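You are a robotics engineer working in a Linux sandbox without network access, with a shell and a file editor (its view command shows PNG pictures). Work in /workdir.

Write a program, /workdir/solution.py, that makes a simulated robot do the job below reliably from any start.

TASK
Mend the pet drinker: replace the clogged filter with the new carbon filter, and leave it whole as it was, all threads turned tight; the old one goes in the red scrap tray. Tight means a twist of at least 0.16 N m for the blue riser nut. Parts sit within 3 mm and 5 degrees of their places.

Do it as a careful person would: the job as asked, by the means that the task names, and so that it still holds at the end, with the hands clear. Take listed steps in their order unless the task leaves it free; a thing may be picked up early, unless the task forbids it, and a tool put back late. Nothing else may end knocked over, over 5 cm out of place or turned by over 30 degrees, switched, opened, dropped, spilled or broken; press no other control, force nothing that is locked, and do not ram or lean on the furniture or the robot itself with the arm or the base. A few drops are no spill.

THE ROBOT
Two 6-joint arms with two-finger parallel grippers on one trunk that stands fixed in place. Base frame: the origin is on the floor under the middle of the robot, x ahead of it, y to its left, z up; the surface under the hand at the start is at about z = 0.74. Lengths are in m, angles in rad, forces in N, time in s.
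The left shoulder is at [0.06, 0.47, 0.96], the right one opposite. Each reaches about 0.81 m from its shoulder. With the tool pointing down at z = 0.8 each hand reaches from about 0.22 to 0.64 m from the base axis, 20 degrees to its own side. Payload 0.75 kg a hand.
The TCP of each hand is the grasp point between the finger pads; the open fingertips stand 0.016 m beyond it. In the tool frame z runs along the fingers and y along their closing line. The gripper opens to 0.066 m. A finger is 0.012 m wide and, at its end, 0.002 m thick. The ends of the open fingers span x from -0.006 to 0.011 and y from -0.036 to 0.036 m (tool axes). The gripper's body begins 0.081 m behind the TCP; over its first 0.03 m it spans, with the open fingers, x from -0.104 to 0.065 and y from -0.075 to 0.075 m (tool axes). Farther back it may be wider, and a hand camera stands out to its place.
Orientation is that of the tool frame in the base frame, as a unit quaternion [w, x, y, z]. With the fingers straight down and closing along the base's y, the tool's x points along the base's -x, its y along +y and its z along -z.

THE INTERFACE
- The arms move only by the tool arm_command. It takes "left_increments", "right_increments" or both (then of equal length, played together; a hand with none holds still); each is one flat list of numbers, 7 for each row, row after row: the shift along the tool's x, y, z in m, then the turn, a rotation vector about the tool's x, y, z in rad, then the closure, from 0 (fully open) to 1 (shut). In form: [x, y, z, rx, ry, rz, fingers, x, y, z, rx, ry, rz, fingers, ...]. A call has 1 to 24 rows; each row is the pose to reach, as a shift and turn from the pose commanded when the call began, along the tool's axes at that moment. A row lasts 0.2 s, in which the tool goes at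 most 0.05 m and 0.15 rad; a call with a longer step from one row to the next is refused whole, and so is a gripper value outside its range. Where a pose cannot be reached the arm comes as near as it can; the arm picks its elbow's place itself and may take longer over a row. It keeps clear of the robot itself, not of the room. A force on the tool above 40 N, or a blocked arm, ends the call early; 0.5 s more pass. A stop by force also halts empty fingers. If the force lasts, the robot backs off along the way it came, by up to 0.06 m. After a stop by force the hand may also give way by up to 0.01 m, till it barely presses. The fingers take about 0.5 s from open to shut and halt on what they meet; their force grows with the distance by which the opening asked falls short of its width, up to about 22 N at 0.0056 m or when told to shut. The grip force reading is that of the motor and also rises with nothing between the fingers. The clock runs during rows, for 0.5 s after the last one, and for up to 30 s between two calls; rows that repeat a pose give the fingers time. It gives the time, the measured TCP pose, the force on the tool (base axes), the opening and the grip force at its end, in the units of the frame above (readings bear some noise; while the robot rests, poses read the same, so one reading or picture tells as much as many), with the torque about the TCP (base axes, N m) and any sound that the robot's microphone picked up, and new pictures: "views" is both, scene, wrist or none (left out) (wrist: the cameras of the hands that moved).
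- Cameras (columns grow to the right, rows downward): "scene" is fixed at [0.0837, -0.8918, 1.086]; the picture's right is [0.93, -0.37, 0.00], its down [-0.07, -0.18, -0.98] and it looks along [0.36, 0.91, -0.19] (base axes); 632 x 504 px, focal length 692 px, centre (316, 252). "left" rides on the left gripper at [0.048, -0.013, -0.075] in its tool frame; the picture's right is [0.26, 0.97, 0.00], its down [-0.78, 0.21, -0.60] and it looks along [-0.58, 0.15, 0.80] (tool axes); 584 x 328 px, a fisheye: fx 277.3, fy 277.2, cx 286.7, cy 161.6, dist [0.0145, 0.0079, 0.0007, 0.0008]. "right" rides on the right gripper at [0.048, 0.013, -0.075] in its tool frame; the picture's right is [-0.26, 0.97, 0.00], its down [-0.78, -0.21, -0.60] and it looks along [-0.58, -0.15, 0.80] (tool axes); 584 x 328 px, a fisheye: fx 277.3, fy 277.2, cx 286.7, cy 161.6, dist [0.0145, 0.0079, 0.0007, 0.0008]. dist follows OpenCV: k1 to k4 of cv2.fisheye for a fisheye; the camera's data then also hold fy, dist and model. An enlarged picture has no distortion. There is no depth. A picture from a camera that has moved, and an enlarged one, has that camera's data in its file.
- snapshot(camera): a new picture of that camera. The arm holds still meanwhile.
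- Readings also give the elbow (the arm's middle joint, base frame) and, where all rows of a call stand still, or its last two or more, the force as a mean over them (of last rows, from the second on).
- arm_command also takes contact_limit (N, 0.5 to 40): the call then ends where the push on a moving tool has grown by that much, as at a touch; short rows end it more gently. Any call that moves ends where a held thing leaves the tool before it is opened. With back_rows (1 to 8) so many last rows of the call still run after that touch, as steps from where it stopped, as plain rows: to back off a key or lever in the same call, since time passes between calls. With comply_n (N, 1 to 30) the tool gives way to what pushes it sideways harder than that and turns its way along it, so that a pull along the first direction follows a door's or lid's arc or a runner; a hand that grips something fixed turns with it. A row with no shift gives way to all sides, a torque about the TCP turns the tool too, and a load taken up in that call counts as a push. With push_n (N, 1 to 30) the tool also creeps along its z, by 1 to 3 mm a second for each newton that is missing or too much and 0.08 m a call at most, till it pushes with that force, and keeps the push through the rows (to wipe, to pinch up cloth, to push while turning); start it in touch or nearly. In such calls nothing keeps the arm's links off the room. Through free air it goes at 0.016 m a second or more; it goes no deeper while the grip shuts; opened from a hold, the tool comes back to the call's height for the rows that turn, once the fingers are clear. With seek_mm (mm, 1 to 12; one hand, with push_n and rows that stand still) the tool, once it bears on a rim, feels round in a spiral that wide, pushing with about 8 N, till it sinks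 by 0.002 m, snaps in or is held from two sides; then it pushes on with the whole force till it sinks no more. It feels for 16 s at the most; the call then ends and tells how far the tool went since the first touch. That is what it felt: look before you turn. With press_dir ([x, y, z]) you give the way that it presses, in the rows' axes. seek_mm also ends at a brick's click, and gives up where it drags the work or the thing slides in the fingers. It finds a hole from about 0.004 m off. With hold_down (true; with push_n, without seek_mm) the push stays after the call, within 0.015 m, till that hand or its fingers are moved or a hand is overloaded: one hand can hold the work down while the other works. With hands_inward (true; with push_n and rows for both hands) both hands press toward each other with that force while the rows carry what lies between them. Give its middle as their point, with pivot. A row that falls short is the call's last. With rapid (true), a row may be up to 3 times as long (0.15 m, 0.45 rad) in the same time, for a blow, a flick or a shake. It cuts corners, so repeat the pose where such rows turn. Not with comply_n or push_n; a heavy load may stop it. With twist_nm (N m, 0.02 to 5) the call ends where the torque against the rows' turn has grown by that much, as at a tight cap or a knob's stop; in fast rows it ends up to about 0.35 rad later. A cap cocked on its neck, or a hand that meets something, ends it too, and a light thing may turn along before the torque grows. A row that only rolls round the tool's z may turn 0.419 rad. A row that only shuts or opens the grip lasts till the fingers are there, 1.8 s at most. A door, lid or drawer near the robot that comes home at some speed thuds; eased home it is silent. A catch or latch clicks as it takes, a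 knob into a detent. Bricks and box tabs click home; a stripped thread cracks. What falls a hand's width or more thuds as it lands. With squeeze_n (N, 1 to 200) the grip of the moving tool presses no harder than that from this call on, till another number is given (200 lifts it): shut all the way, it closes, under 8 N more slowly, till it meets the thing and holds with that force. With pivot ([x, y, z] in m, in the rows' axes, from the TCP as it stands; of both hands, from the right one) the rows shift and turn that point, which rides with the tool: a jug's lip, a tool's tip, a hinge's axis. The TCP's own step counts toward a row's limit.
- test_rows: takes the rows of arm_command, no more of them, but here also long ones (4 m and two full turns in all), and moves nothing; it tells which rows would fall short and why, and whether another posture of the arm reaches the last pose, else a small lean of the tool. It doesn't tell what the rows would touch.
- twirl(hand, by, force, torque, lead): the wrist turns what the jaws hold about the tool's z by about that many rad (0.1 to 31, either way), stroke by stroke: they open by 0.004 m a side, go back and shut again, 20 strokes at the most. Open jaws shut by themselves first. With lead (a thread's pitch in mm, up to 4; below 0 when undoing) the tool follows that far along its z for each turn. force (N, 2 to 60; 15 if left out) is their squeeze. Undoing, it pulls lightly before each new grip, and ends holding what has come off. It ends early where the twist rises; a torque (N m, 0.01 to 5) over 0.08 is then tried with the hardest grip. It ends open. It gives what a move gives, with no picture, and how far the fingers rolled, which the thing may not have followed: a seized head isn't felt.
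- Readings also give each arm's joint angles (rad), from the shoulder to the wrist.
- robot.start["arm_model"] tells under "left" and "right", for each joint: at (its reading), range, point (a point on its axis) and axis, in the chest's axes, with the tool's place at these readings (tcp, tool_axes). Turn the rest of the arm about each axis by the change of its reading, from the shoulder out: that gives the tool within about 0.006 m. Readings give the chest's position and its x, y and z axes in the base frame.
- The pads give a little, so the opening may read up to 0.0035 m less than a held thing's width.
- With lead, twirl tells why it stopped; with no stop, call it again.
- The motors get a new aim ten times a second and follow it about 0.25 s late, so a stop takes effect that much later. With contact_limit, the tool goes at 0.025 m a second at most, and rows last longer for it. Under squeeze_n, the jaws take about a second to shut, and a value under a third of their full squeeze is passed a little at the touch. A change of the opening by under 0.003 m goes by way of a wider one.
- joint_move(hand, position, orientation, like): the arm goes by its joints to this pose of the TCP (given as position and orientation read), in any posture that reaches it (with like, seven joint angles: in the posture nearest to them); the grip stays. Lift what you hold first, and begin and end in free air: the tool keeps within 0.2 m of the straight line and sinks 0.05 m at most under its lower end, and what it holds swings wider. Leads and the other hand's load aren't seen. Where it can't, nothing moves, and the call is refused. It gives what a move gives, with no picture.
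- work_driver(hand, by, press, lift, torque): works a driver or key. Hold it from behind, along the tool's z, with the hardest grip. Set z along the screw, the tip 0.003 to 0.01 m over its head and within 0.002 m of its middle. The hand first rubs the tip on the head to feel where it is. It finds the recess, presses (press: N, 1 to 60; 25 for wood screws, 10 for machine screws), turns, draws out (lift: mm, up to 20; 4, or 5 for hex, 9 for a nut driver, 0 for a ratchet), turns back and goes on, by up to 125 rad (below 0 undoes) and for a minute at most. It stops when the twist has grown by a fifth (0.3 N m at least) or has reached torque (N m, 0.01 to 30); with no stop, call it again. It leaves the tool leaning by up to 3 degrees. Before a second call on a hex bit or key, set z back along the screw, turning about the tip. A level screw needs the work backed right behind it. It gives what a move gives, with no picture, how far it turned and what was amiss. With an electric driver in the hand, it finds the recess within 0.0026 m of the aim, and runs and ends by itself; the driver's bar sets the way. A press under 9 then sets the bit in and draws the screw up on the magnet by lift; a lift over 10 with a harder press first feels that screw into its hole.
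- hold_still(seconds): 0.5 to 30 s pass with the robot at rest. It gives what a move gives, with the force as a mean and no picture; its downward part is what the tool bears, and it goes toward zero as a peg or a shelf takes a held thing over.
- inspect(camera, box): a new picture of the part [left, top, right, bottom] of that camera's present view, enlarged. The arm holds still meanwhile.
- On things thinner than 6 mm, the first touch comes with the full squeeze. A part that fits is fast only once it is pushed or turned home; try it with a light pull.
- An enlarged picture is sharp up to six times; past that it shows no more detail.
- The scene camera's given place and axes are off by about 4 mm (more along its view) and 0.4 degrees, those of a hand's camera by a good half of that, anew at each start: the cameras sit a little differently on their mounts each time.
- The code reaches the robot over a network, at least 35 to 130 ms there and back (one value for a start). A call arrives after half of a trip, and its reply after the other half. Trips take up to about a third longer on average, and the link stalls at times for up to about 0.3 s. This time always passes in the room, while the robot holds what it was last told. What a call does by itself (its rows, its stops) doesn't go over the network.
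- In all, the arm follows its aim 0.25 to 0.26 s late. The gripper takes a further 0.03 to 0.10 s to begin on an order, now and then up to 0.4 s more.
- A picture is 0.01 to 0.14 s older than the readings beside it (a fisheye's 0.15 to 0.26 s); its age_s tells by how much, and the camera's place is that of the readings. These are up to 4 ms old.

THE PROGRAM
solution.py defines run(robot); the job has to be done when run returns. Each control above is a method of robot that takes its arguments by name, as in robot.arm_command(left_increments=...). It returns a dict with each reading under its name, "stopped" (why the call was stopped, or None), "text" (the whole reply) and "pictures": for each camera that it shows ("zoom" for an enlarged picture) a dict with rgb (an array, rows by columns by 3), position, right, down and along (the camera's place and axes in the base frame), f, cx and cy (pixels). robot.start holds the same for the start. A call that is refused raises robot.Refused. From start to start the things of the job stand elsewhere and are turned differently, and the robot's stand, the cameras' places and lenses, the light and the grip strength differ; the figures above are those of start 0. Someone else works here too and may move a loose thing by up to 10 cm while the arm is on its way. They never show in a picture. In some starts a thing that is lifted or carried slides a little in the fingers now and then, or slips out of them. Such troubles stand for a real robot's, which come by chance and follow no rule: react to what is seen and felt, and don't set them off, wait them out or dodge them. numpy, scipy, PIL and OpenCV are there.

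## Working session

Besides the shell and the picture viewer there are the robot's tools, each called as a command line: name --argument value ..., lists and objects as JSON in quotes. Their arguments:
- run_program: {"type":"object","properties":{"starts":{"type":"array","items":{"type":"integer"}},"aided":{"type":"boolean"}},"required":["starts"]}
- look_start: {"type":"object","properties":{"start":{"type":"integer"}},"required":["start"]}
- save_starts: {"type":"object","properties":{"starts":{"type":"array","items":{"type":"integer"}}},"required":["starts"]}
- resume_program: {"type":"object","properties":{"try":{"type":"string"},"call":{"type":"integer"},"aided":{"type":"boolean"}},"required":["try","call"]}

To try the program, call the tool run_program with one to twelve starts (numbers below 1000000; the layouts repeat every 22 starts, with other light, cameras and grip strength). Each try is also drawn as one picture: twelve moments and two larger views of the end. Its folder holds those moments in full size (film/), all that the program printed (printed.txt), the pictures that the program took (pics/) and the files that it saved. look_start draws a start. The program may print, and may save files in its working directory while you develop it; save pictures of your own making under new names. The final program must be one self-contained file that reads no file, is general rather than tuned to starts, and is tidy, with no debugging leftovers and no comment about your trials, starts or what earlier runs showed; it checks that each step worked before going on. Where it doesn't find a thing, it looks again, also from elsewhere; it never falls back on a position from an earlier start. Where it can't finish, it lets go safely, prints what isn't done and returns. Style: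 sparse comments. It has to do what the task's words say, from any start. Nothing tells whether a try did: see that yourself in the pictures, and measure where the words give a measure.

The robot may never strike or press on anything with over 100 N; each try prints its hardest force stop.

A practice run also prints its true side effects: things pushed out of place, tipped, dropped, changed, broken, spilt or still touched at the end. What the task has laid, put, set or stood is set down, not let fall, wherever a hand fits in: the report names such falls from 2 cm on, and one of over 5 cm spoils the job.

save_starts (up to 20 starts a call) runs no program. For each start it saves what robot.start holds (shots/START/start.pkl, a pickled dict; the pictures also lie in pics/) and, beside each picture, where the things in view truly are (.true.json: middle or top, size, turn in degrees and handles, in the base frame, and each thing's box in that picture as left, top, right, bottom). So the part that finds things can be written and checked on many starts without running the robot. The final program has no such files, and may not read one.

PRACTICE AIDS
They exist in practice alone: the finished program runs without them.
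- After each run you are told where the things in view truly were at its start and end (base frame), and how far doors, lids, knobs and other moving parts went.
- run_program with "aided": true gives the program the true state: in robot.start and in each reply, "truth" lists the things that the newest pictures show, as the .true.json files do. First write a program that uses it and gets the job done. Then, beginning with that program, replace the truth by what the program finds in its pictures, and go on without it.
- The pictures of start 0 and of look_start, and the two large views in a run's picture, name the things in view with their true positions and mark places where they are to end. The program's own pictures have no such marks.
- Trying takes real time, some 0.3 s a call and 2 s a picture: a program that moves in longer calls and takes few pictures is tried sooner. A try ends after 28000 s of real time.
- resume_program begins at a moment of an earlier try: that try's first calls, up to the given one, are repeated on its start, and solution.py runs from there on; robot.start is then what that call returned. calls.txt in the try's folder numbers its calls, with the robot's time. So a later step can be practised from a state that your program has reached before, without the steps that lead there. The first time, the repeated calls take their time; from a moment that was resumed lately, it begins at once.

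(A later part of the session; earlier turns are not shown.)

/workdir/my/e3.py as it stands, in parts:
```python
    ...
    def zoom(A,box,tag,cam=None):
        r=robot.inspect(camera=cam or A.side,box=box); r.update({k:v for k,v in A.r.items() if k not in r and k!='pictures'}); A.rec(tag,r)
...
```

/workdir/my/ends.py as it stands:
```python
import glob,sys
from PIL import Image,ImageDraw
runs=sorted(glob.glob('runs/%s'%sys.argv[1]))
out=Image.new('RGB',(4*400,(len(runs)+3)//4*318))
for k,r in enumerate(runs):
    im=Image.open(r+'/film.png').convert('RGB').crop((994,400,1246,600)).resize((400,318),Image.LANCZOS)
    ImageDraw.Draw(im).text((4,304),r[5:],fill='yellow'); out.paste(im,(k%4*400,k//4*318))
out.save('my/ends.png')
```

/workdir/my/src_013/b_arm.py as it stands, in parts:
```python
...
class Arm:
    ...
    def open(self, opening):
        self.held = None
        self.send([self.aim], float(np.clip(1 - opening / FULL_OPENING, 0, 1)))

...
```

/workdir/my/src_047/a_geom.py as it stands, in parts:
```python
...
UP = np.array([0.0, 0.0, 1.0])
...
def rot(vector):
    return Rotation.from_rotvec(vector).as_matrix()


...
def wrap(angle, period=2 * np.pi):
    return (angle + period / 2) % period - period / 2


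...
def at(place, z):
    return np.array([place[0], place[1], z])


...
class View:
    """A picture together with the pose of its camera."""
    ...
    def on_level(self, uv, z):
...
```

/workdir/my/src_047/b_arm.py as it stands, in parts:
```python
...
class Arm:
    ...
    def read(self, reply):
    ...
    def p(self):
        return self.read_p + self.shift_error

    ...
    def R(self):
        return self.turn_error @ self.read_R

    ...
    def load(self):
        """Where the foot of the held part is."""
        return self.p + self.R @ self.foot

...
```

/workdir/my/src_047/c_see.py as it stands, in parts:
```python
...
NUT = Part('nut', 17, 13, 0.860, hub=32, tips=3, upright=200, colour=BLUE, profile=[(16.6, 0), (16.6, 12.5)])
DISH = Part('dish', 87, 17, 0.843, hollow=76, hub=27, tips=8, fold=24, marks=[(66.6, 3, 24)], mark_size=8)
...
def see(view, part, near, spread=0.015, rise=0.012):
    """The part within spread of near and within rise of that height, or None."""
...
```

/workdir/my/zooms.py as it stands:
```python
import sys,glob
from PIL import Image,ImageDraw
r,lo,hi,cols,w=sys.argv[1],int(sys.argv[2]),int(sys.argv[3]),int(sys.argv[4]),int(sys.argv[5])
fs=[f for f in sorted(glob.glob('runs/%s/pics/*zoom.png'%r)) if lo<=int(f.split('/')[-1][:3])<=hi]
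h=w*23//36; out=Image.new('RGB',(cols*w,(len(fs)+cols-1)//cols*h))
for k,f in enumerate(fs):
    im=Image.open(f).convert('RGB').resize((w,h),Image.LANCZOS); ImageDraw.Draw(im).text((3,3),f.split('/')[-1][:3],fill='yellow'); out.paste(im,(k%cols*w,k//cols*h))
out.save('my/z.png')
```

```bash
cd /workdir && python3 my/ends.py '047_*'; cat > my/nuttrack.py <<'E'
import glob,json,sys
from PIL import Image
exec(open('my/rimsee.py').read().split("if __name__")[0])
for r in sys.argv[1:]:
    print(r)
    calls=[l.split() for l in open('runs/%s/calls.txt'%r) if l[0].isdigit()]
    ins=[c for c in calls if c[-1]=='inspect']; fs=sorted(glob.glob('runs/%s/pics/*zoom.json'%r))
    for c,f in list(zip(ins,fs))[-26:-7]:
        d=json.load(open(f)); d['rgb']=np.array(Image.open(f[:-4]+'png').convert('RGB')); v=View(d)
        near=v.on_level(np.array(v.grey.shape[::-1])/2,DISH.seat)
        D=next(filter(None,(see(v,DISH,at(near,DISH.seat+z),.08,.04) for z in (0,.006,-.006,.012,-.012))),None)
        head='%s call %s t %s cam %.0f'%(f[-13:-10],c[0],c[1],np.degrees(np.arctan2(*v.R[1::-1,0])))
        if not D: print(head,'no dish'); continue
        fix=rot(np.cross(D.axis,UP)); v=View(d,fix@v.R,fix@(v.t-D.p)+at(D.p,DISH.seat))
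        L=max(filter(None,(see(v,NUT,at(D.p,z),.006,.012) for z in (NUT.seat,.866,.872))),key=lambda s:s.support,default=None)
        print(head,'dish %.1f'%np.degrees(wrap(D.yaw,np.pi/12)),L and 'nut z %.4f'%L.p[2])
E
OMP_NUM_THREADS=1 python3 my/nuttrack.py 047_start66095 047_start66100; grep -h "see nut" runs/046_start66085/trace.txt | cut -c1-200
```

```text
047_start66095
347 call 304 t 560.1 cam 106 dish 2.2 None
348 call 305 t 560.2 cam 106 dish 2.2 None
351 call 308 t 568.5 cam 105 no dish
361 call 317 t 577.4 cam 105 no dish
364 call 320 t 585.4 cam 105 dish 1.7 None
373 call 329 t 599.7 cam 105 dish 2.1 nut z 0.8710
377 call 333 t 604.8 cam -143 dish 2.0 nut z 0.8708
386 call 341 t 623.3 cam -144 dish 1.7 nut z 0.8692
397 call 351 t 640.9 cam -144 dish 0.7 nut z 0.8678
406 call 360 t 659.4 cam -144 dish 0.7 nut z 0.8672
417 call 370 t 676.1 cam -144 dish 1.4 nut z 0.8646
423 call 376 t 692.5 cam -144 dish 0.9 nut z 0.8626
434 call 386 t 723.4 cam -144 dish 0.9 nut z 0.8616
446 call 398 t 747.6 cam -3 dish -0.2 nut z 0.8592
451 call 402 t 750.6 cam -12 dish -0.6 nut z 0.8590
458 call 409 t 759.3 cam 105 dish -0.7 nut z 0.8585
461 call 412 t 768.6 cam 105 no dish
467 call 418 t 774.8 cam 105 no dish
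470 call 421 t 784.3 cam 102 dish -0.9 None
047_start66100
343 call 300 t 559.7 cam 106 dish 1.3 None
344 call 301 t 559.9 cam 106 dish 1.3 None
348 call 304 t 568.6 cam 105 no dish
355 call 311 t 575.7 cam 105 no dish
358 call 314 t 583.8 cam 105 dish 0.9 None
368 call 323 t 599.1 cam 105 dish 1.0 nut z 0.8713
372 call 327 t 603.9 cam -142 dish 0.5 nut z 0.8719
378 call 333 t 618.1 cam -143 dish 0.6 nut z 0.8710
386 call 340 t 631.7 cam -143 dish 0.4 nut z 0.8682
393 call 347 t 646.1 cam -143 dish 0.4 nut z 0.8670
401 call 355 t 661.5 cam -143 dish 0.6 nut z 0.8646
409 call 362 t 675.0 cam -143 dish 0.4 nut z 0.8640
420 call 372 t 706.5 cam -143 dish 0.7 nut z 0.8611
432 call 384 t 729.4 cam -4 dish -0.7 None
439 call 391 t 738.4 cam 104 dish -0.8 nut z 0.8601
443 call 394 t 748.1 cam 105 no dish
449 call 400 t 754.4 cam 106 no dish
452 call 403 t 763.8 cam 104 dish -0.8 None
460 call 411 t 780.9 cam 103 dish -0.7 None
 68  145     see nut [532.4 154.4 865. ] (array([ 0.8,  0. , -4.1]), array([-0.,  0.]), 'yaw -28.9 sup 0.95') ([0.53, 0.152, 0.866], -90.0, 0) 0.1s
 80  165     see nut [531.7 154.3 860.7] (array([-1.2,  0.2, -0.2]), array([0., 0.]), 'yaw -17.1 sup 0.82') ([0.53, 0.152, 0.867], 40.0, 0) 0.3s
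 87  180     see nut [531.7 154.5 862.5] (array([-0.6, -0. ,  0.4]), array([0., 0.]), 'yaw -4.7 sup 0.85') ([0.53, 0.152, 0.869], 5.0, 0) 0.2s
 95  195     see nut [528.9 156.5 864.3] (array([-1. ,  0.4, -0.1]), array([0.1, 0. ]), 'yaw -14.5 sup 0.81') ([0.527, 0.154, 0.871], -30.0, 0) 0.3s
101  208     see nut [527.6 157.5 866.2] (array([-0.1,  0.2,  1. ]), array([0. , 0.1]), 'yaw -19.2 sup 0.89') ([0.526, 0.155, 0.873], -65.0, 0) 0.2s
107  222     see nut [527.2 158.1 868. ] (array([-0.7,  0.3,  0.3]), array([0., 0.]), 'yaw -23.6 sup 0.81') ([0.525, 0.156, 0.874], -100.0, 0) 0.3s
114  237     see nut [524.9 159.3 869.8] (array([-0.2,  0.5,  0.9]), array([0. , 0.1]), 'yaw -18.9 sup 0.81') ([0.523, 0.157, 0.876], -134.0, 0) 0.2s
120  250     see nut [523.4 160.  871.6] (array([0.7, 1. , 1.7]), array([0., 0.]), 'yaw -2.6 sup 0.73') ([0.521, 0.159, 0.878], -168.0, 0) 0.3s
132  271     see nut [574.3 498.9 789.6] (array([ 1.6,  0.2, -3.4]), array([-0.,  0.]), 'yaw 16.0 sup 0.99') ([0.577, 0.5, 0.791], 29.0, 1) 0.1s
140  282     see nut [578.9 500.3 749. ] (array([-1.2, -0.9,  2.3]), array([-0. ,  0.1]), 'yaw 4.0 sup 0.98') ([0.58, 0.502, 0.755], 28.0, 0) 0.1s
373  706     see nut [577.7 499.4 749. ] (array([0.2, 0.1, 2.7]), array([-0.,  0.]), 'yaw -12.8 sup 1.00') ([0.58, 0.502, 0.755], 28.0, 0) 0.1s
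380  714     see nut [576.6 499.4 768.1] (array([ 0.8, -0.2,  0.3]), array([-0.,  0.]), 'yaw -31.3 sup 0.94') ([0.578, 0.5, 0.773], 28.0, 0) 0.1s
383  720     see nut [524.9 163.8 902.6] (array([-1.7,  0.1, -1.8]), array([ 0., -0.]), 'yaw 31.2 sup 0.77') ([0.522, 0.161, 0.906], 17.0, 2) 0.3s
392  742     see nut [522.9 161.9 866. ] (array([1.7, 0. , 5.3]), array([0., 0.]), 'yaw -10.1 sup 0.94') ([0.521, 0.159, 0.878], 17.0, 0) 0.0s
396  747     see nut [522.5 161.5 872. ] (array([ 1.1, -0.6,  1.4]), array([0., 0.]), 'yaw -11.6 sup 0.72') ([0.521, 0.159, 0.878], 17.0, 0) 0.2s
403  762     see nut [522.3 161.9 870.2] (array([0.2, 0.2, 0.3]), array([ 0.1, -0. ]), 'yaw 5.2 sup 0.69') ([0.521, 0.159, 0.877], 53.0, 0) 0.2s
412  780     see nut [522.3 161.9 868.4] (array([ 1.1, -0.6,  1.8]), array([0.1, 0. ]), 'yaw -9.4 sup 0.72') ([0.521, 0.159, 0.875], 88.0, 0) 0.3s
418  796     see nut [521.5 161.4 866.6] (array([ 1.3, -0.6,  1.4]), array([0., 0.]), 'yaw -0.8 sup 0.65') ([0.521, 0.159, 0.873], 121.0, 0) 0.3s
425  812     see nut [521.5 161.5 864.8] (array([ 1.2, -0.5,  1.5]), array([ 0., -0.]), 'yaw -13.0 sup 0.68') ([0.521, 0.159, 0.871], 156.0, 0) 0.3s
434  829     see nut [521.5 161.6 863. ] (array([ 0.6, -0.1,  1. ]), array([0.1, 0. ]), 'yaw -8.0 sup 0.75') ([0.521, 0.159, 0.87], -170.0, 0) 0.2s
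444  862     see nut [519.9 163.1 861.1] (array([0.2, 0.5, 0.1]), array([ 0., -0.]), 'yaw -15.4 sup 0.89') ([0.519, 0.16, 0.868], -135.0, 0) 0.1s
465  898     see nut [519.8 163.8 863. ] (array([ 1.7, -0.2, -2.9]), array([-0., -0.]), 'yaw 0.7 sup 0.97') ([0.519, 0.16, 0.866], -17.0, 0) 0.0s
```

View /workdir/my/ends.png

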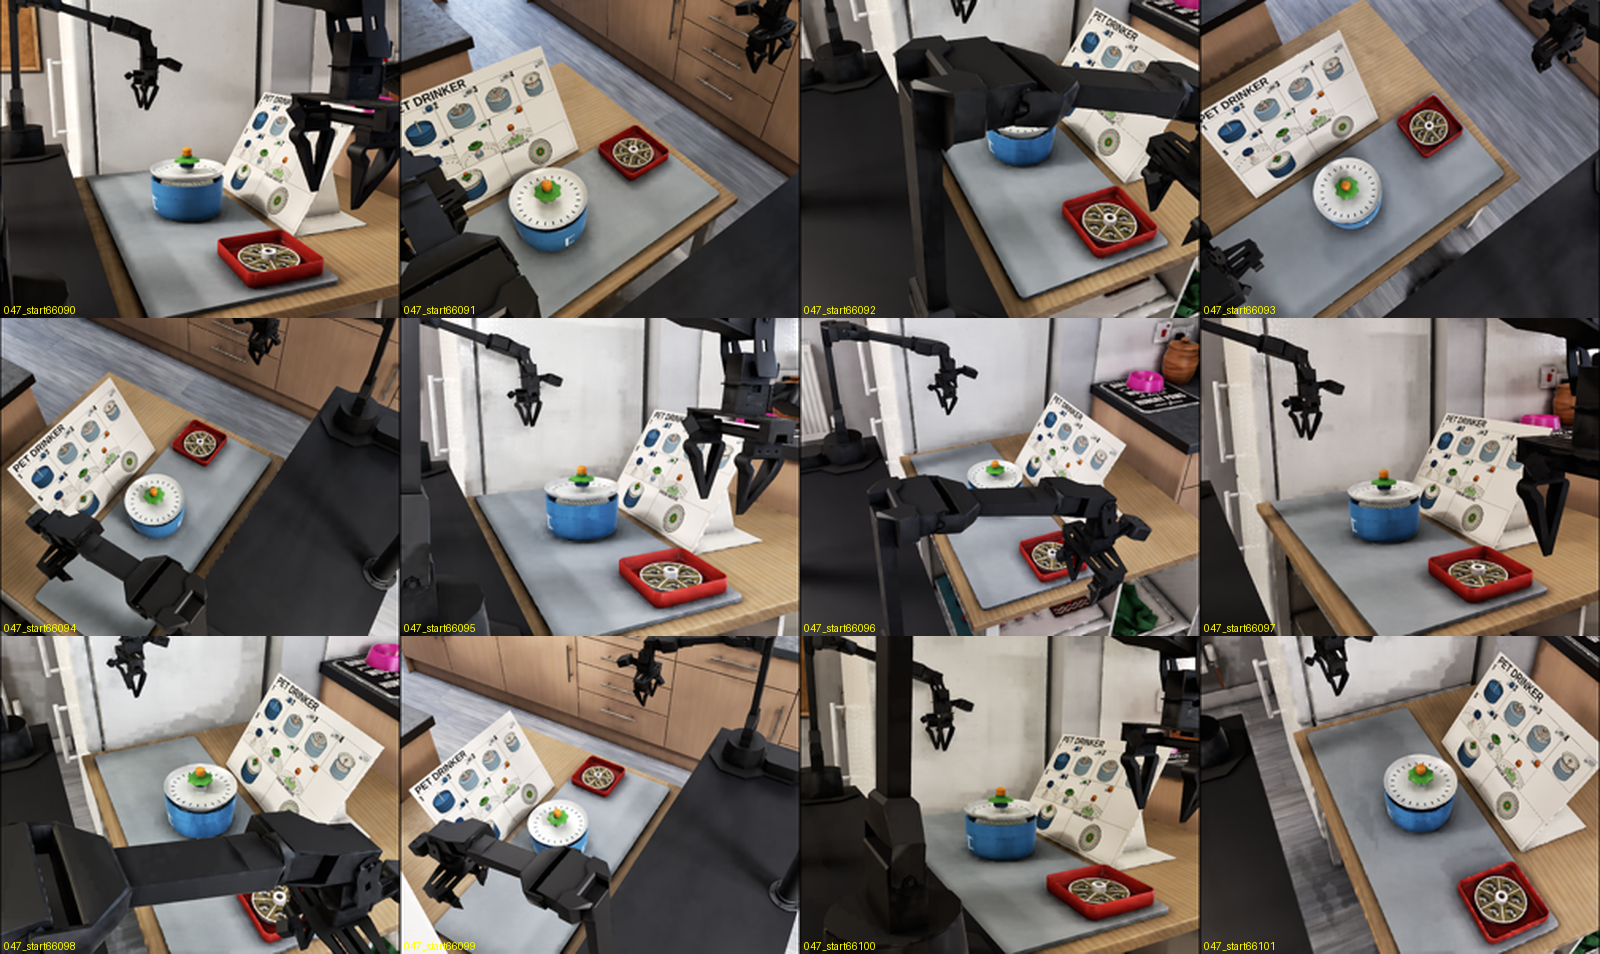

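run_program --starts '[66102,66103,66104,66105,66106,66107,66108,66109,66110,66111]'

```text
start 66102: the program ran to its end; ended at 791 s after 405 calls; force stops 0; side effects: none; picture: runs/048_start66102/film.png
truly, at the start (base frame, m): carbon filter middle [0.365, -0.045, 0.76], turned -118.0 degrees; steel hair sieve middle [0.48, 0.202, 0.832], turned -90.0 degrees; white drinking dish middle [0.48, 0.202, 0.851], turned -90.0 degrees; green leaf spout middle [0.48, 0.202, 0.88], turned -90.0 degrees; blue riser nut middle [0.48, 0.202, 0.866], turned -90.0 degrees; orange spout cap middle [0.48, 0.202, 0.896], turned -90.0 degrees; clogged filter middle [0.48, 0.202, 0.818], turned -90.0 degrees; drinker scrap top [0.525, -0.108, 0.753], turned -90.0 degrees; red scrap tray middle [0.525, -0.108, 0.764], turned -90.0 degrees; pet drinker tank middle [0.48, 0.202, 0.822], turned -90.0 degrees; grey drinker board middle [0.45, 0.202, 0.744], turned -90.0 degrees
truly, at the end (base frame, m): carbon filter middle [0.479, 0.202, 0.818], turned -91.0 degrees; steel hair sieve middle [0.479, 0.202, 0.832], turned -92.0 degrees; white drinking dish middle [0.48, 0.202, 0.851], turned -92.0 degrees; green leaf spout middle [0.48, 0.202, 0.88], turned -91.0 degrees; blue riser nut middle [0.479, 0.202, 0.866], turned 7.0 degrees; orange spout cap middle [0.479, 0.202, 0.896], turned -91.0 degrees; clogged filter middle [0.526, -0.103, 0.764], turned -117.0 degrees; drinker scrap top [0.525, -0.108, 0.753], turned -90.0 degrees; pet drinker tank middle [0.479, 0.202, 0.822], turned -90.0 degrees; grey drinker board middle [0.45, 0.202, 0.744], turned -90.0 degrees; red scrap tray middle [0.525, -0.108, 0.764], turned -90.0 degrees;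 pet drinker leaflet middle [0.74, 0.202, 0.873], turned -90.0 degrees
The drinker is mended.

start 66103: the program ran to its end; ended at 887 s after 445 calls; force stops 0; side effects: none; picture: runs/048_start66103/film.png
truly, at the start (base frame, m): carbon filter middle [0.312, -0.067, 0.76], turned 104.0 degrees; white drinking dish middle [0.43, 0.052, 0.851], turned -90.0 degrees; green leaf spout middle [0.43, 0.052, 0.88], turned -90.0 degrees; blue riser nut middle [0.43, 0.052, 0.866], turned -90.0 degrees; orange spout cap middle [0.43, 0.052, 0.896], turned -90.0 degrees; clogged filter middle [0.43, 0.052, 0.818], turned -90.0 degrees; drinker scrap top [0.475, -0.258, 0.753], turned -90.0 degrees; red scrap tray middle [0.475, -0.258, 0.764], turned -90.0 degrees; pet drinker tank middle [0.43, 0.052, 0.822], turned -90.0 degrees; grey drinker board middle [0.4, 0.052, 0.744], turned -90.0 degrees; pet drinker leaflet middle [0.69, 0.052, 0.873], turned -90.0 degrees
truly, at the end (base frame, m): carbon filter middle [0.429, 0.06, 0.818], turned 88.0 degrees; white drinking dish middle [0.429, 0.061, 0.851], turned -93.0 degrees; green leaf spout middle [0.429, 0.061, 0.88], turned -94.0 degrees; orange spout cap middle [0.429, 0.06, 0.896], turned -91.0 degrees; clogged filter middle [0.469, -0.257, 0.764], turned -90.0 degrees; drinker scrap top [0.475, -0.258, 0.753], turned -90.0 degrees; red scrap tray middle [0.475, -0.258, 0.764], turned -90.0 degrees; pet drinker tank middle [0.429, 0.06, 0.822], turned -93.0 degrees
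the new filter slipped out of the fingers: trying again
The drinker is mended.

start 66104: the program ran to its end; ended at 782 s after 417 calls; force stops 0; side effects: none; picture: runs/048_start66104/film.png
truly, at the start (base frame, m): carbon filter middle [0.324, 0.08, 0.76], turned 104.0 degrees; white drinking dish middle [0.43, 0.202, 0.851], turned -90.0 degrees; green leaf spout middle [0.43, 0.202, 0.88], turned -90.0 degrees; orange spout cap middle [0.43, 0.202, 0.896], turned -90.0 degrees; drinker scrap top [0.475, -0.108, 0.753], turned -90.0 degrees; red scrap tray middle [0.475, -0.108, 0.764], turned -90.0 degrees; pet drinker tank middle [0.43, 0.202, 0.822], turned -90.0 degrees; grey drinker board middle [0.4, 0.202, 0.744], turned -90.0 degrees
truly, at the end (base frame, m): carbon filter middle [0.43, 0.202, 0.818], turned 89.0 degrees; white drinking dish middle [0.43, 0.202, 0.851], turned -92.0 degrees; green leaf spout middle [0.429, 0.202, 0.88], turned -92.0 degrees; orange spout cap middle [0.429, 0.202, 0.896], turned -91.0 degrees; clogged filter middle [0.475, -0.105, 0.764], turned -95.0 degrees; drinker scrap top [0.475, -0.108, 0.753], turned -90.0 degrees; pet drinker tank middle [0.429, 0.202, 0.822], turned -91.0 degrees; grey drinker board middle [0.4, 0.202, 0.744], turned -90.0 degrees; pet drinker leaflet middle [0.69, 0.202, 0.873], turned -90.0 degrees; red scrap tray middle [0.475, -0.108, 0.764], turned -90.0 degrees
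the nut slipped out of the fingers: trying again
The drinker is mended.

start 66105: the program ran to its end; ended at 908 s after 458 calls; force stops 0; side effects: none; picture: runs/048_start66105/film.png
truly, at the start (base frame, m): carbon filter middle [0.353, -0.102, 0.76], turned 69.0 degrees; steel hair sieve middle [0.48, 0.102, 0.832], turned -90.0 degrees; white drinking dish middle [0.48, 0.102, 0.851], turned -90.0 degrees; green leaf spout middle [0.48, 0.102, 0.88], turned -90.0 degrees; blue riser nut middle [0.48, 0.102, 0.866], turned -90.0 degrees; orange spout cap middle [0.48, 0.102, 0.896], turned -90.0 degrees; drinker scrap top [0.525, -0.208, 0.753], turned -90.0 degrees; pet drinker tank middle [0.48, 0.102, 0.822], turned -90.0 degrees; grey drinker board middle [0.45, 0.102, 0.744], turned -90.0 degrees; red scrap tray middle [0.525, -0.208, 0.764], turned -90.0 degrees
truly, at the end (base frame, m): carbon filter middle [0.471, 0.103, 0.818], turned 85.0 degrees; steel hair sieve middle [0.471, 0.103, 0.832], turned -97.0 degrees; white drinking dish middle [0.472, 0.103, 0.851], turned -97.0 degrees; green leaf spout middle [0.471, 0.104, 0.88], turned -97.0 degrees; blue riser nut middle [0.471, 0.103, 0.866], turned 17.0 degrees; orange spout cap middle [0.471, 0.103, 0.896], turned -91.0 degrees; clogged filter middle [0.523, -0.209, 0.764], turned -93.0 degrees; drinker scrap top [0.525, -0.208, 0.753], turned -90.0 degrees; red scrap tray middle [0.525, -0.208, 0.764], turned -90.0 degrees; pet drinker tank middle [0.471, 0.103, 0.822], turned -96.0 degrees; grey drinker board middle [0.45, 0.102, 0.744], turned -90.0 degrees
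The drinker is mended.

start 66106: the program ran to its end; ended at 817 s after 442 calls; force stops 0; side effects: none; picture: runs/048_start66106/film.png
truly, at the start (base frame, m): carbon filter middle [0.442, 0.003, 0.76], turned -23.0 degrees; white drinking dish middle [0.43, 0.152, 0.851], turned -90.0 degrees; green leaf spout middle [0.43, 0.152, 0.88], turned -90.0 degrees; orange spout cap middle [0.43, 0.152, 0.896], turned -90.0 degrees; drinker scrap top [0.475, -0.158, 0.753], turned -90.0 degrees; red scrap tray middle [0.475, -0.158, 0.764], turned -90.0 degrees; pet drinker tank middle [0.43, 0.152, 0.822], turned -90.0 degrees; grey drinker board middle [0.4, 0.152, 0.744], turned -90.0 degrees; pet drinker leaflet middle [0.69, 0.152, 0.873], turned -90.0 degrees
truly, at the end (base frame, m): carbon filter middle [0.428, 0.154, 0.818], turned -30.0 degrees; white drinking dish middle [0.428, 0.154, 0.851], turned -89.0 degrees; green leaf spout middle [0.428, 0.154, 0.88], turned -91.0 degrees; orange spout cap middle [0.428, 0.153, 0.896], turned -92.0 degrees; clogged filter middle [0.477, -0.156, 0.764], turned -89.0 degrees; drinker scrap top [0.475, -0.158, 0.753], turned -90.0 degrees; pet drinker tank middle [0.428, 0.153, 0.822], turned -90.0 degrees; red scrap tray middle [0.475, -0.158, 0.764], turned -90.0 degrees; grey drinker board middle [0.4, 0.152, 0.744], turned -90.0 degrees; pet drinker leaflet middle [0.69, 0.152, 0.873], turned -90.0 degrees
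The drinker is mended.

start 66107: the program ran to its end; ended at 1033 s after 525 calls; force stops 0; side effects: none; picture: runs/048_start66107/film.png
truly, at the start (base frame, m): carbon filter middle [0.366, 0.062, 0.76], turned 112.0 degrees; steel hair sieve middle [0.53, 0.152, 0.832], turned -90.0 degrees; white drinking dish middle [0.53, 0.152, 0.851], turned -90.0 degrees; green leaf spout middle [0.53, 0.152, 0.88], turned -90.0 degrees; blue riser nut middle [0.53, 0.152, 0.866], turned -90.0 degrees; orange spout cap middle [0.53, 0.152, 0.896], turned -90.0 degrees; drinker scrap top [0.575, -0.158, 0.753], turned -90.0 degrees; pet drinker tank middle [0.53, 0.152, 0.822], turned -90.0 degrees; grey drinker board middle [0.5, 0.152, 0.744], turned -90.0 degrees; red scrap tray middle [0.575, -0.158, 0.764], turned -90.0 degrees
truly, at the end (base frame, m): carbon filter middle [0.527, 0.158, 0.818], turned 72.0 degrees; steel hair sieve middle [0.527, 0.158, 0.832], turned -108.0 degrees; white drinking dish middle [0.527, 0.158, 0.851], turned -108.0 degrees; green leaf spout middle [0.526, 0.159, 0.88], turned -94.0 degrees; blue riser nut middle [0.526, 0.158, 0.866], turned -74.0 degrees; orange spout cap middle [0.526, 0.158, 0.896], turned -104.0 degrees; clogged filter middle [0.575, -0.156, 0.764], turned -119.0 degrees; drinker scrap top [0.575, -0.158, 0.753], turned -90.0 degrees; pet drinker tank middle [0.526, 0.158, 0.822], turned -107.0 degrees; grey drinker board middle [0.5, 0.152, 0.744], turned -90.0 degrees; red scrap tray middle [0.575, -0.158, 0.764], turned -90.0 degrees
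the cap slipped out of the fingers: trying again
The drinker is mended.

start 66108: the program ran to its end; ended at 851 s after 445 calls; force stops 0; side effects: none; picture: runs/048_start66108/film.png
truly, at the start (base frame, m): carbon filter middle [0.3, -0.049, 0.76], turned 84.0 degrees; white drinking dish middle [0.43, 0.052, 0.851], turned -90.0 degrees; green leaf spout middle [0.43, 0.052, 0.88], turned -90.0 degrees; blue riser nut middle [0.43, 0.052, 0.866], turned -90.0 degrees; orange spout cap middle [0.43, 0.052, 0.896], turned -90.0 degrees; drinker scrap top [0.475, -0.258, 0.753], turned -90.0 degrees; red scrap tray middle [0.475, -0.258, 0.764], turned -90.0 degrees; pet drinker tank middle [0.43, 0.052, 0.822], turned -90.0 degrees; grey drinker board middle [0.4, 0.052, 0.744], turned -90.0 degrees; pet drinker leaflet middle [0.69, 0.052, 0.873], turned -90.0 degrees
truly, at the end (base frame, m): carbon filter middle [0.431, 0.054, 0.818], turned 90.0 degrees; white drinking dish middle [0.431, 0.055, 0.851], turned -90.0 degrees; green leaf spout middle [0.43, 0.056, 0.88], turned -92.0 degrees; orange spout cap middle [0.43, 0.055, 0.896], turned -90.0 degrees; clogged filter middle [0.477, -0.257, 0.764], turned -87.0 degrees; drinker scrap top [0.475, -0.258, 0.753], turned -90.0 degrees; red scrap tray middle [0.475, -0.258, 0.764], turned -90.0 degrees; pet drinker tank middle [0.43, 0.055, 0.822], turned -89.0 degrees
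The drinker is mended.

start 66109: the program ran to its end; ended at 956 s after 499 calls; force stops 0; side effects: none; picture: runs/048_start66109/film.png
truly, at the start (base frame, m): carbon filter middle [0.325, -0.109, 0.76], turned -55.0 degrees; steel hair sieve middle [0.48, 0.102, 0.832], turned -90.0 degrees; white drinking dish middle [0.48, 0.102, 0.851], turned -90.0 degrees; green leaf spout middle [0.48, 0.102, 0.88], turned -90.0 degrees; blue riser nut middle [0.48, 0.102, 0.866], turned -90.0 degrees; orange spout cap middle [0.48, 0.102, 0.896], turned -90.0 degrees; drinker scrap top [0.525, -0.208, 0.753], turned -90.0 degrees; pet drinker tank middle [0.48, 0.102, 0.822], turned -90.0 degrees; grey drinker board middle [0.45, 0.102, 0.744], turned -90.0 degrees; pet drinker leaflet middle [0.74, 0.102, 0.873], turned -90.0 degrees; red scrap tray middle [0.525, -0.208, 0.764], turned -90.0 degrees
truly, at the end (base frame, m): carbon filter middle [0.478, 0.105, 0.818], turned -33.0 degrees; steel hair sieve middle [0.478, 0.105, 0.832], turned -94.0 degrees; white drinking dish middle [0.478, 0.105, 0.851], turned -94.0 degrees; green leaf spout middle [0.477, 0.105, 0.88], turned -96.0 degrees; blue riser nut middle [0.478, 0.105, 0.866], turned 1.0 degrees; orange spout cap middle [0.478, 0.105, 0.896], turned -92.0 degrees; clogged filter middle [0.527, -0.204, 0.764], turned -90.0 degrees; drinker scrap top [0.525, -0.208, 0.753], turned -90.0 degrees; red scrap tray middle [0.525, -0.208, 0.764], turned -90.0 degrees; pet drinker tank middle [0.478, 0.105, 0.822], turned -94.0 degrees; grey drinker board middle [0.45, 0.102, 0.744], turned -90.0 degrees
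the clogged filter slipped out of the fingers: trying again
The drinker is mended.

start 66110: the program ran to its end; ended at 819 s after 438 calls; force stops 0; side effects: none; picture: runs/048_start66110/film.png
truly, at the start (base frame, m): carbon filter middle [0.281, -0.16, 0.76], turned 135.0 degrees; white drinking dish middle [0.43, 0.052, 0.851], turned -90.0 degrees; green leaf spout middle [0.43, 0.052, 0.88], turned -90.0 degrees; orange spout cap middle [0.43, 0.052, 0.896], turned -90.0 degrees; clogged filter middle [0.43, 0.052, 0.818], turned -90.0 degrees; drinker scrap top [0.475, -0.258, 0.753], turned -90.0 degrees; pet drinker tank middle [0.43, 0.052, 0.822], turned -90.0 degrees; grey drinker board middle [0.4, 0.052, 0.744], turned -90.0 degrees; red scrap tray middle [0.475, -0.258, 0.764], turned -90.0 degrees; pet drinker leaflet middle [0.69, 0.052, 0.873], turned -90.0 degrees
truly, at the end (base frame, m): carbon filter middle [0.426, 0.057, 0.818], turned 152.0 degrees; white drinking dish middle [0.427, 0.057, 0.851], turned -91.0 degrees; green leaf spout middle [0.426, 0.058, 0.88], turned -90.0 degrees; orange spout cap middle [0.427, 0.057, 0.896], turned -90.0 degrees; clogged filter middle [0.475, -0.252, 0.764], turned -90.0 degrees; drinker scrap top [0.475, -0.258, 0.753], turned -90.0 degrees; red scrap tray middle [0.475, -0.258, 0.764], turned -90.0 degrees; pet drinker tank middle [0.427, 0.057, 0.822], turned -89.0 degrees
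The drinker is mended.

start 66111: the program ran to its end; ended at 786 s after 419 calls; force stops 0; side effects: none; picture: runs/048_start66111/film.png
truly, at the start (base frame, m): carbon filter middle [0.445, 0.008, 0.76], turned -139.0 degrees; white drinking dish middle [0.43, 0.152, 0.851], turned -90.0 degrees; green leaf spout middle [0.43, 0.152, 0.88], turned -90.0 degrees; orange spout cap middle [0.43, 0.152, 0.896], turned -90.0 degrees; clogged filter middle [0.43, 0.152, 0.818], turned -90.0 degrees; drinker scrap top [0.475, -0.158, 0.753], turned -90.0 degrees; red scrap tray middle [0.475, -0.158, 0.764], turned -90.0 degrees; pet drinker tank middle [0.43, 0.152, 0.822], turned -90.0 degrees; grey drinker board middle [0.4, 0.152, 0.744], turned -90.0 degrees; pet drinker leaflet middle [0.69, 0.152, 0.873], turned -90.0 degrees
truly, at the end (base frame, m): carbon filter middle [0.428, 0.155, 0.818], turned -150.0 degrees; white drinking dish middle [0.427, 0.155, 0.851], turned -88.0 degrees; green leaf spout middle [0.427, 0.155, 0.88], turned -90.0 degrees; orange spout cap middle [0.428, 0.155, 0.896], turned -91.0 degrees; clogged filter middle [0.474, -0.157, 0.764], turned -117.0 degrees; drinker scrap top [0.475, -0.158, 0.753], turned -90.0 degrees; pet drinker tank middle [0.428, 0.155, 0.822], turned -88.0 degrees; red scrap tray middle [0.475, -0.158, 0.764], turned -90.0 degrees; grey drinker board middle [0.4, 0.152, 0.744], turned -90.0 degrees; pet drinker leaflet middle [0.69, 0.152, 0.873], turned -90.0 degrees
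The drinker is mended.
```

```bash
cd /workdir && python3 my/ends.py '048_*'; export OMP_NUM_THREADS=1; sed -i 's/\[-26:-7\]/[-34:-7]/' my/nuttrack.py; sed -i 's/\[-9:\]/[-16:]/' my/leafyaw.py; python3 my/nuttrack.py 048_start66107; python3 my/leafyaw.py 048_start66107; n=$(ls runs/048_start66107/pics/*zoom.png | tail -20 | head -1 | xargs basename | cut -c1-3); python3 my/zooms.py 048_start66107 $n 999 5 300
```

```text
048_start66107
353 call 308 t 609.8 cam 108 no dish
356 call 311 t 617.1 cam 105 no dish
363 call 318 t 624.5 cam 105 no dish
368 call 322 t 632.6 cam 105 no dish
382 call 335 t 663.8 cam 105 dish -1.1 None
383 call 336 t 664.0 cam 105 dish -1.1 None
386 call 339 t 671.0 cam 105 no dish
393 call 346 t 678.6 cam 105 no dish
396 call 349 t 686.0 cam 105 dish -1.1 None
408 call 360 t 713.6 cam 104 dish -1.0 nut z 0.8711
412 call 364 t 719.3 cam -126 dish -1.2 nut z 0.8734
422 call 374 t 738.2 cam -128 dish -5.1 nut z 0.8699
432 call 383 t 755.8 cam -127 dish -2.2 nut z 0.8685
441 call 392 t 771.6 cam -126 dish -2.2 nut z 0.8673
450 call 400 t 787.5 cam -127 dish -2.2 None
459 call 409 t 804.1 cam -126 dish -2.2 nut z 0.8638
466 call 416 t 819.5 cam -127 dish -2.2 None
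479 call 428 t 849.2 cam 71 dish -2.4 nut z 0.8595
489 call 438 t 859.1 cam 63 dish -3.1 nut z 0.8595
493 call 442 t 862.2 cam 54 dish -3.6 nut z 0.8606
501 call 449 t 870.5 cam 105 dish -4.0 nut z 0.8591
504 call 452 t 879.1 cam 105 no dish
511 call 459 t 886.6 cam 105 no dish
514 call 462 t 895.0 cam 102 dish -4.0 None
529 call 476 t 925.0 cam 102 dish -4.1 None
530 call 477 t 925.2 cam 102 dish -4.1 None
533 call 480 t 934.6 cam 105 no dish
048_start66107
489 dish -3.1 None
493 dish -3.6 None
501 dish -4.0 None
504 no dish
511 no dish
514 dish -4.0 leaf -4.2 z 0.907
529 dish -4.1 leaf -4.4 z 0.872
530 dish -4.1 leaf -4.4 z 0.872
533 no dish
542 no dish
545 dish -4.0 leaf -4.3 z 0.872
549 no dish
554 no dish
557 dish -4.1 leaf -4.4 z 0.872
572 dish -3.9 leaf -4.3 z 0.872
578 no dish
```

View /workdir/my/ends.png

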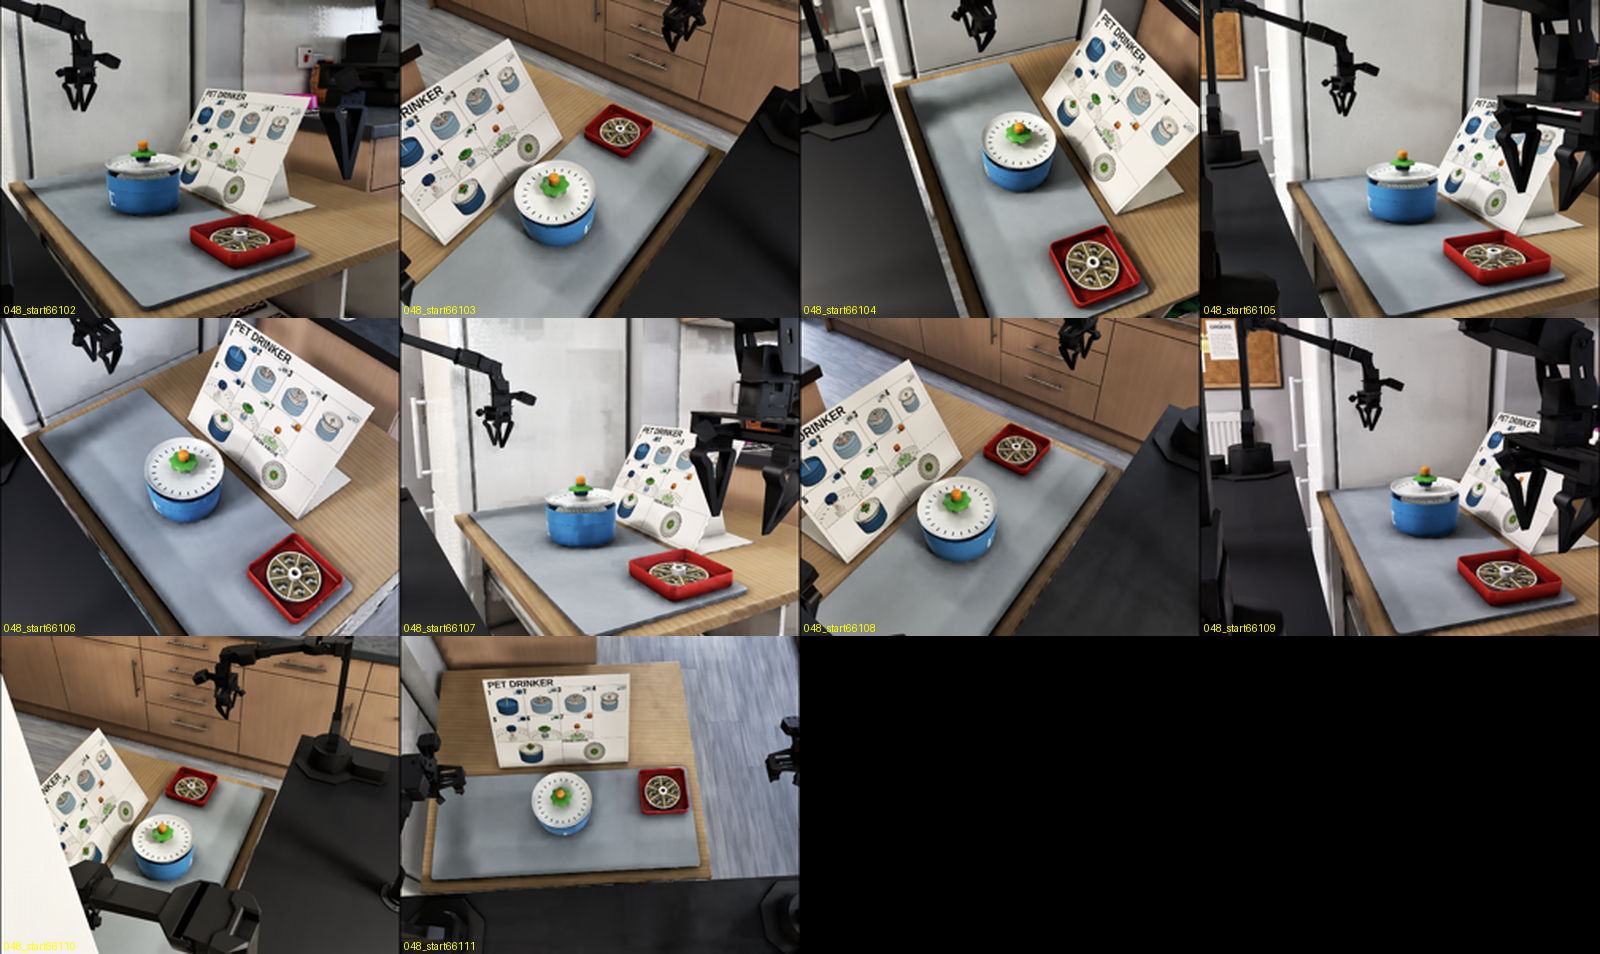

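View /workdir/my/z.png

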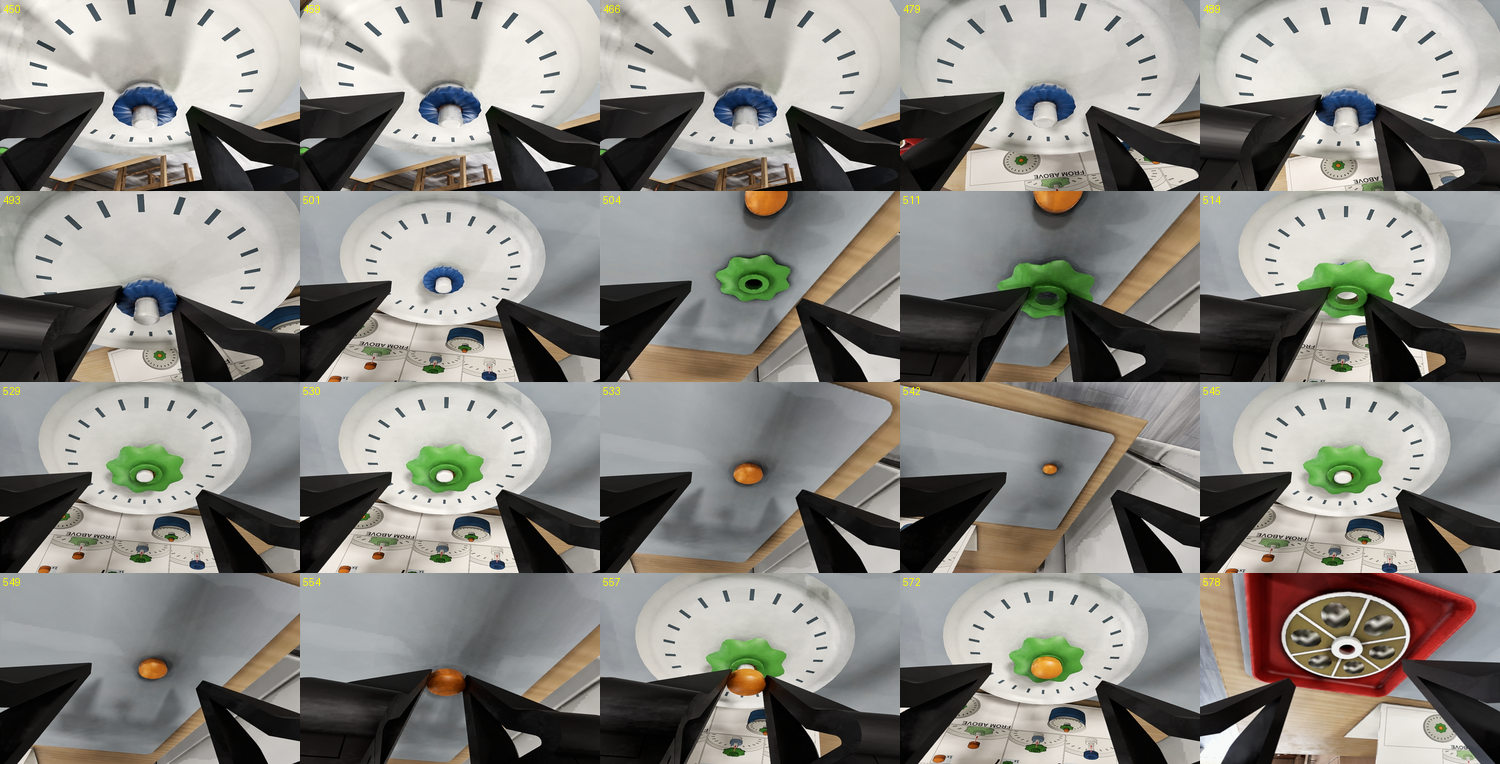

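```bash
cd /workdir && cmp solution.py my/final_047.py && cmp solution.py runs/048_start66111/solution.py && echo "solution.py is the tested file"; grep -cE "open\(|pickle|truth" solution.py; python3 -c "import solution"
```

```text
solution.py is the tested file
0
```

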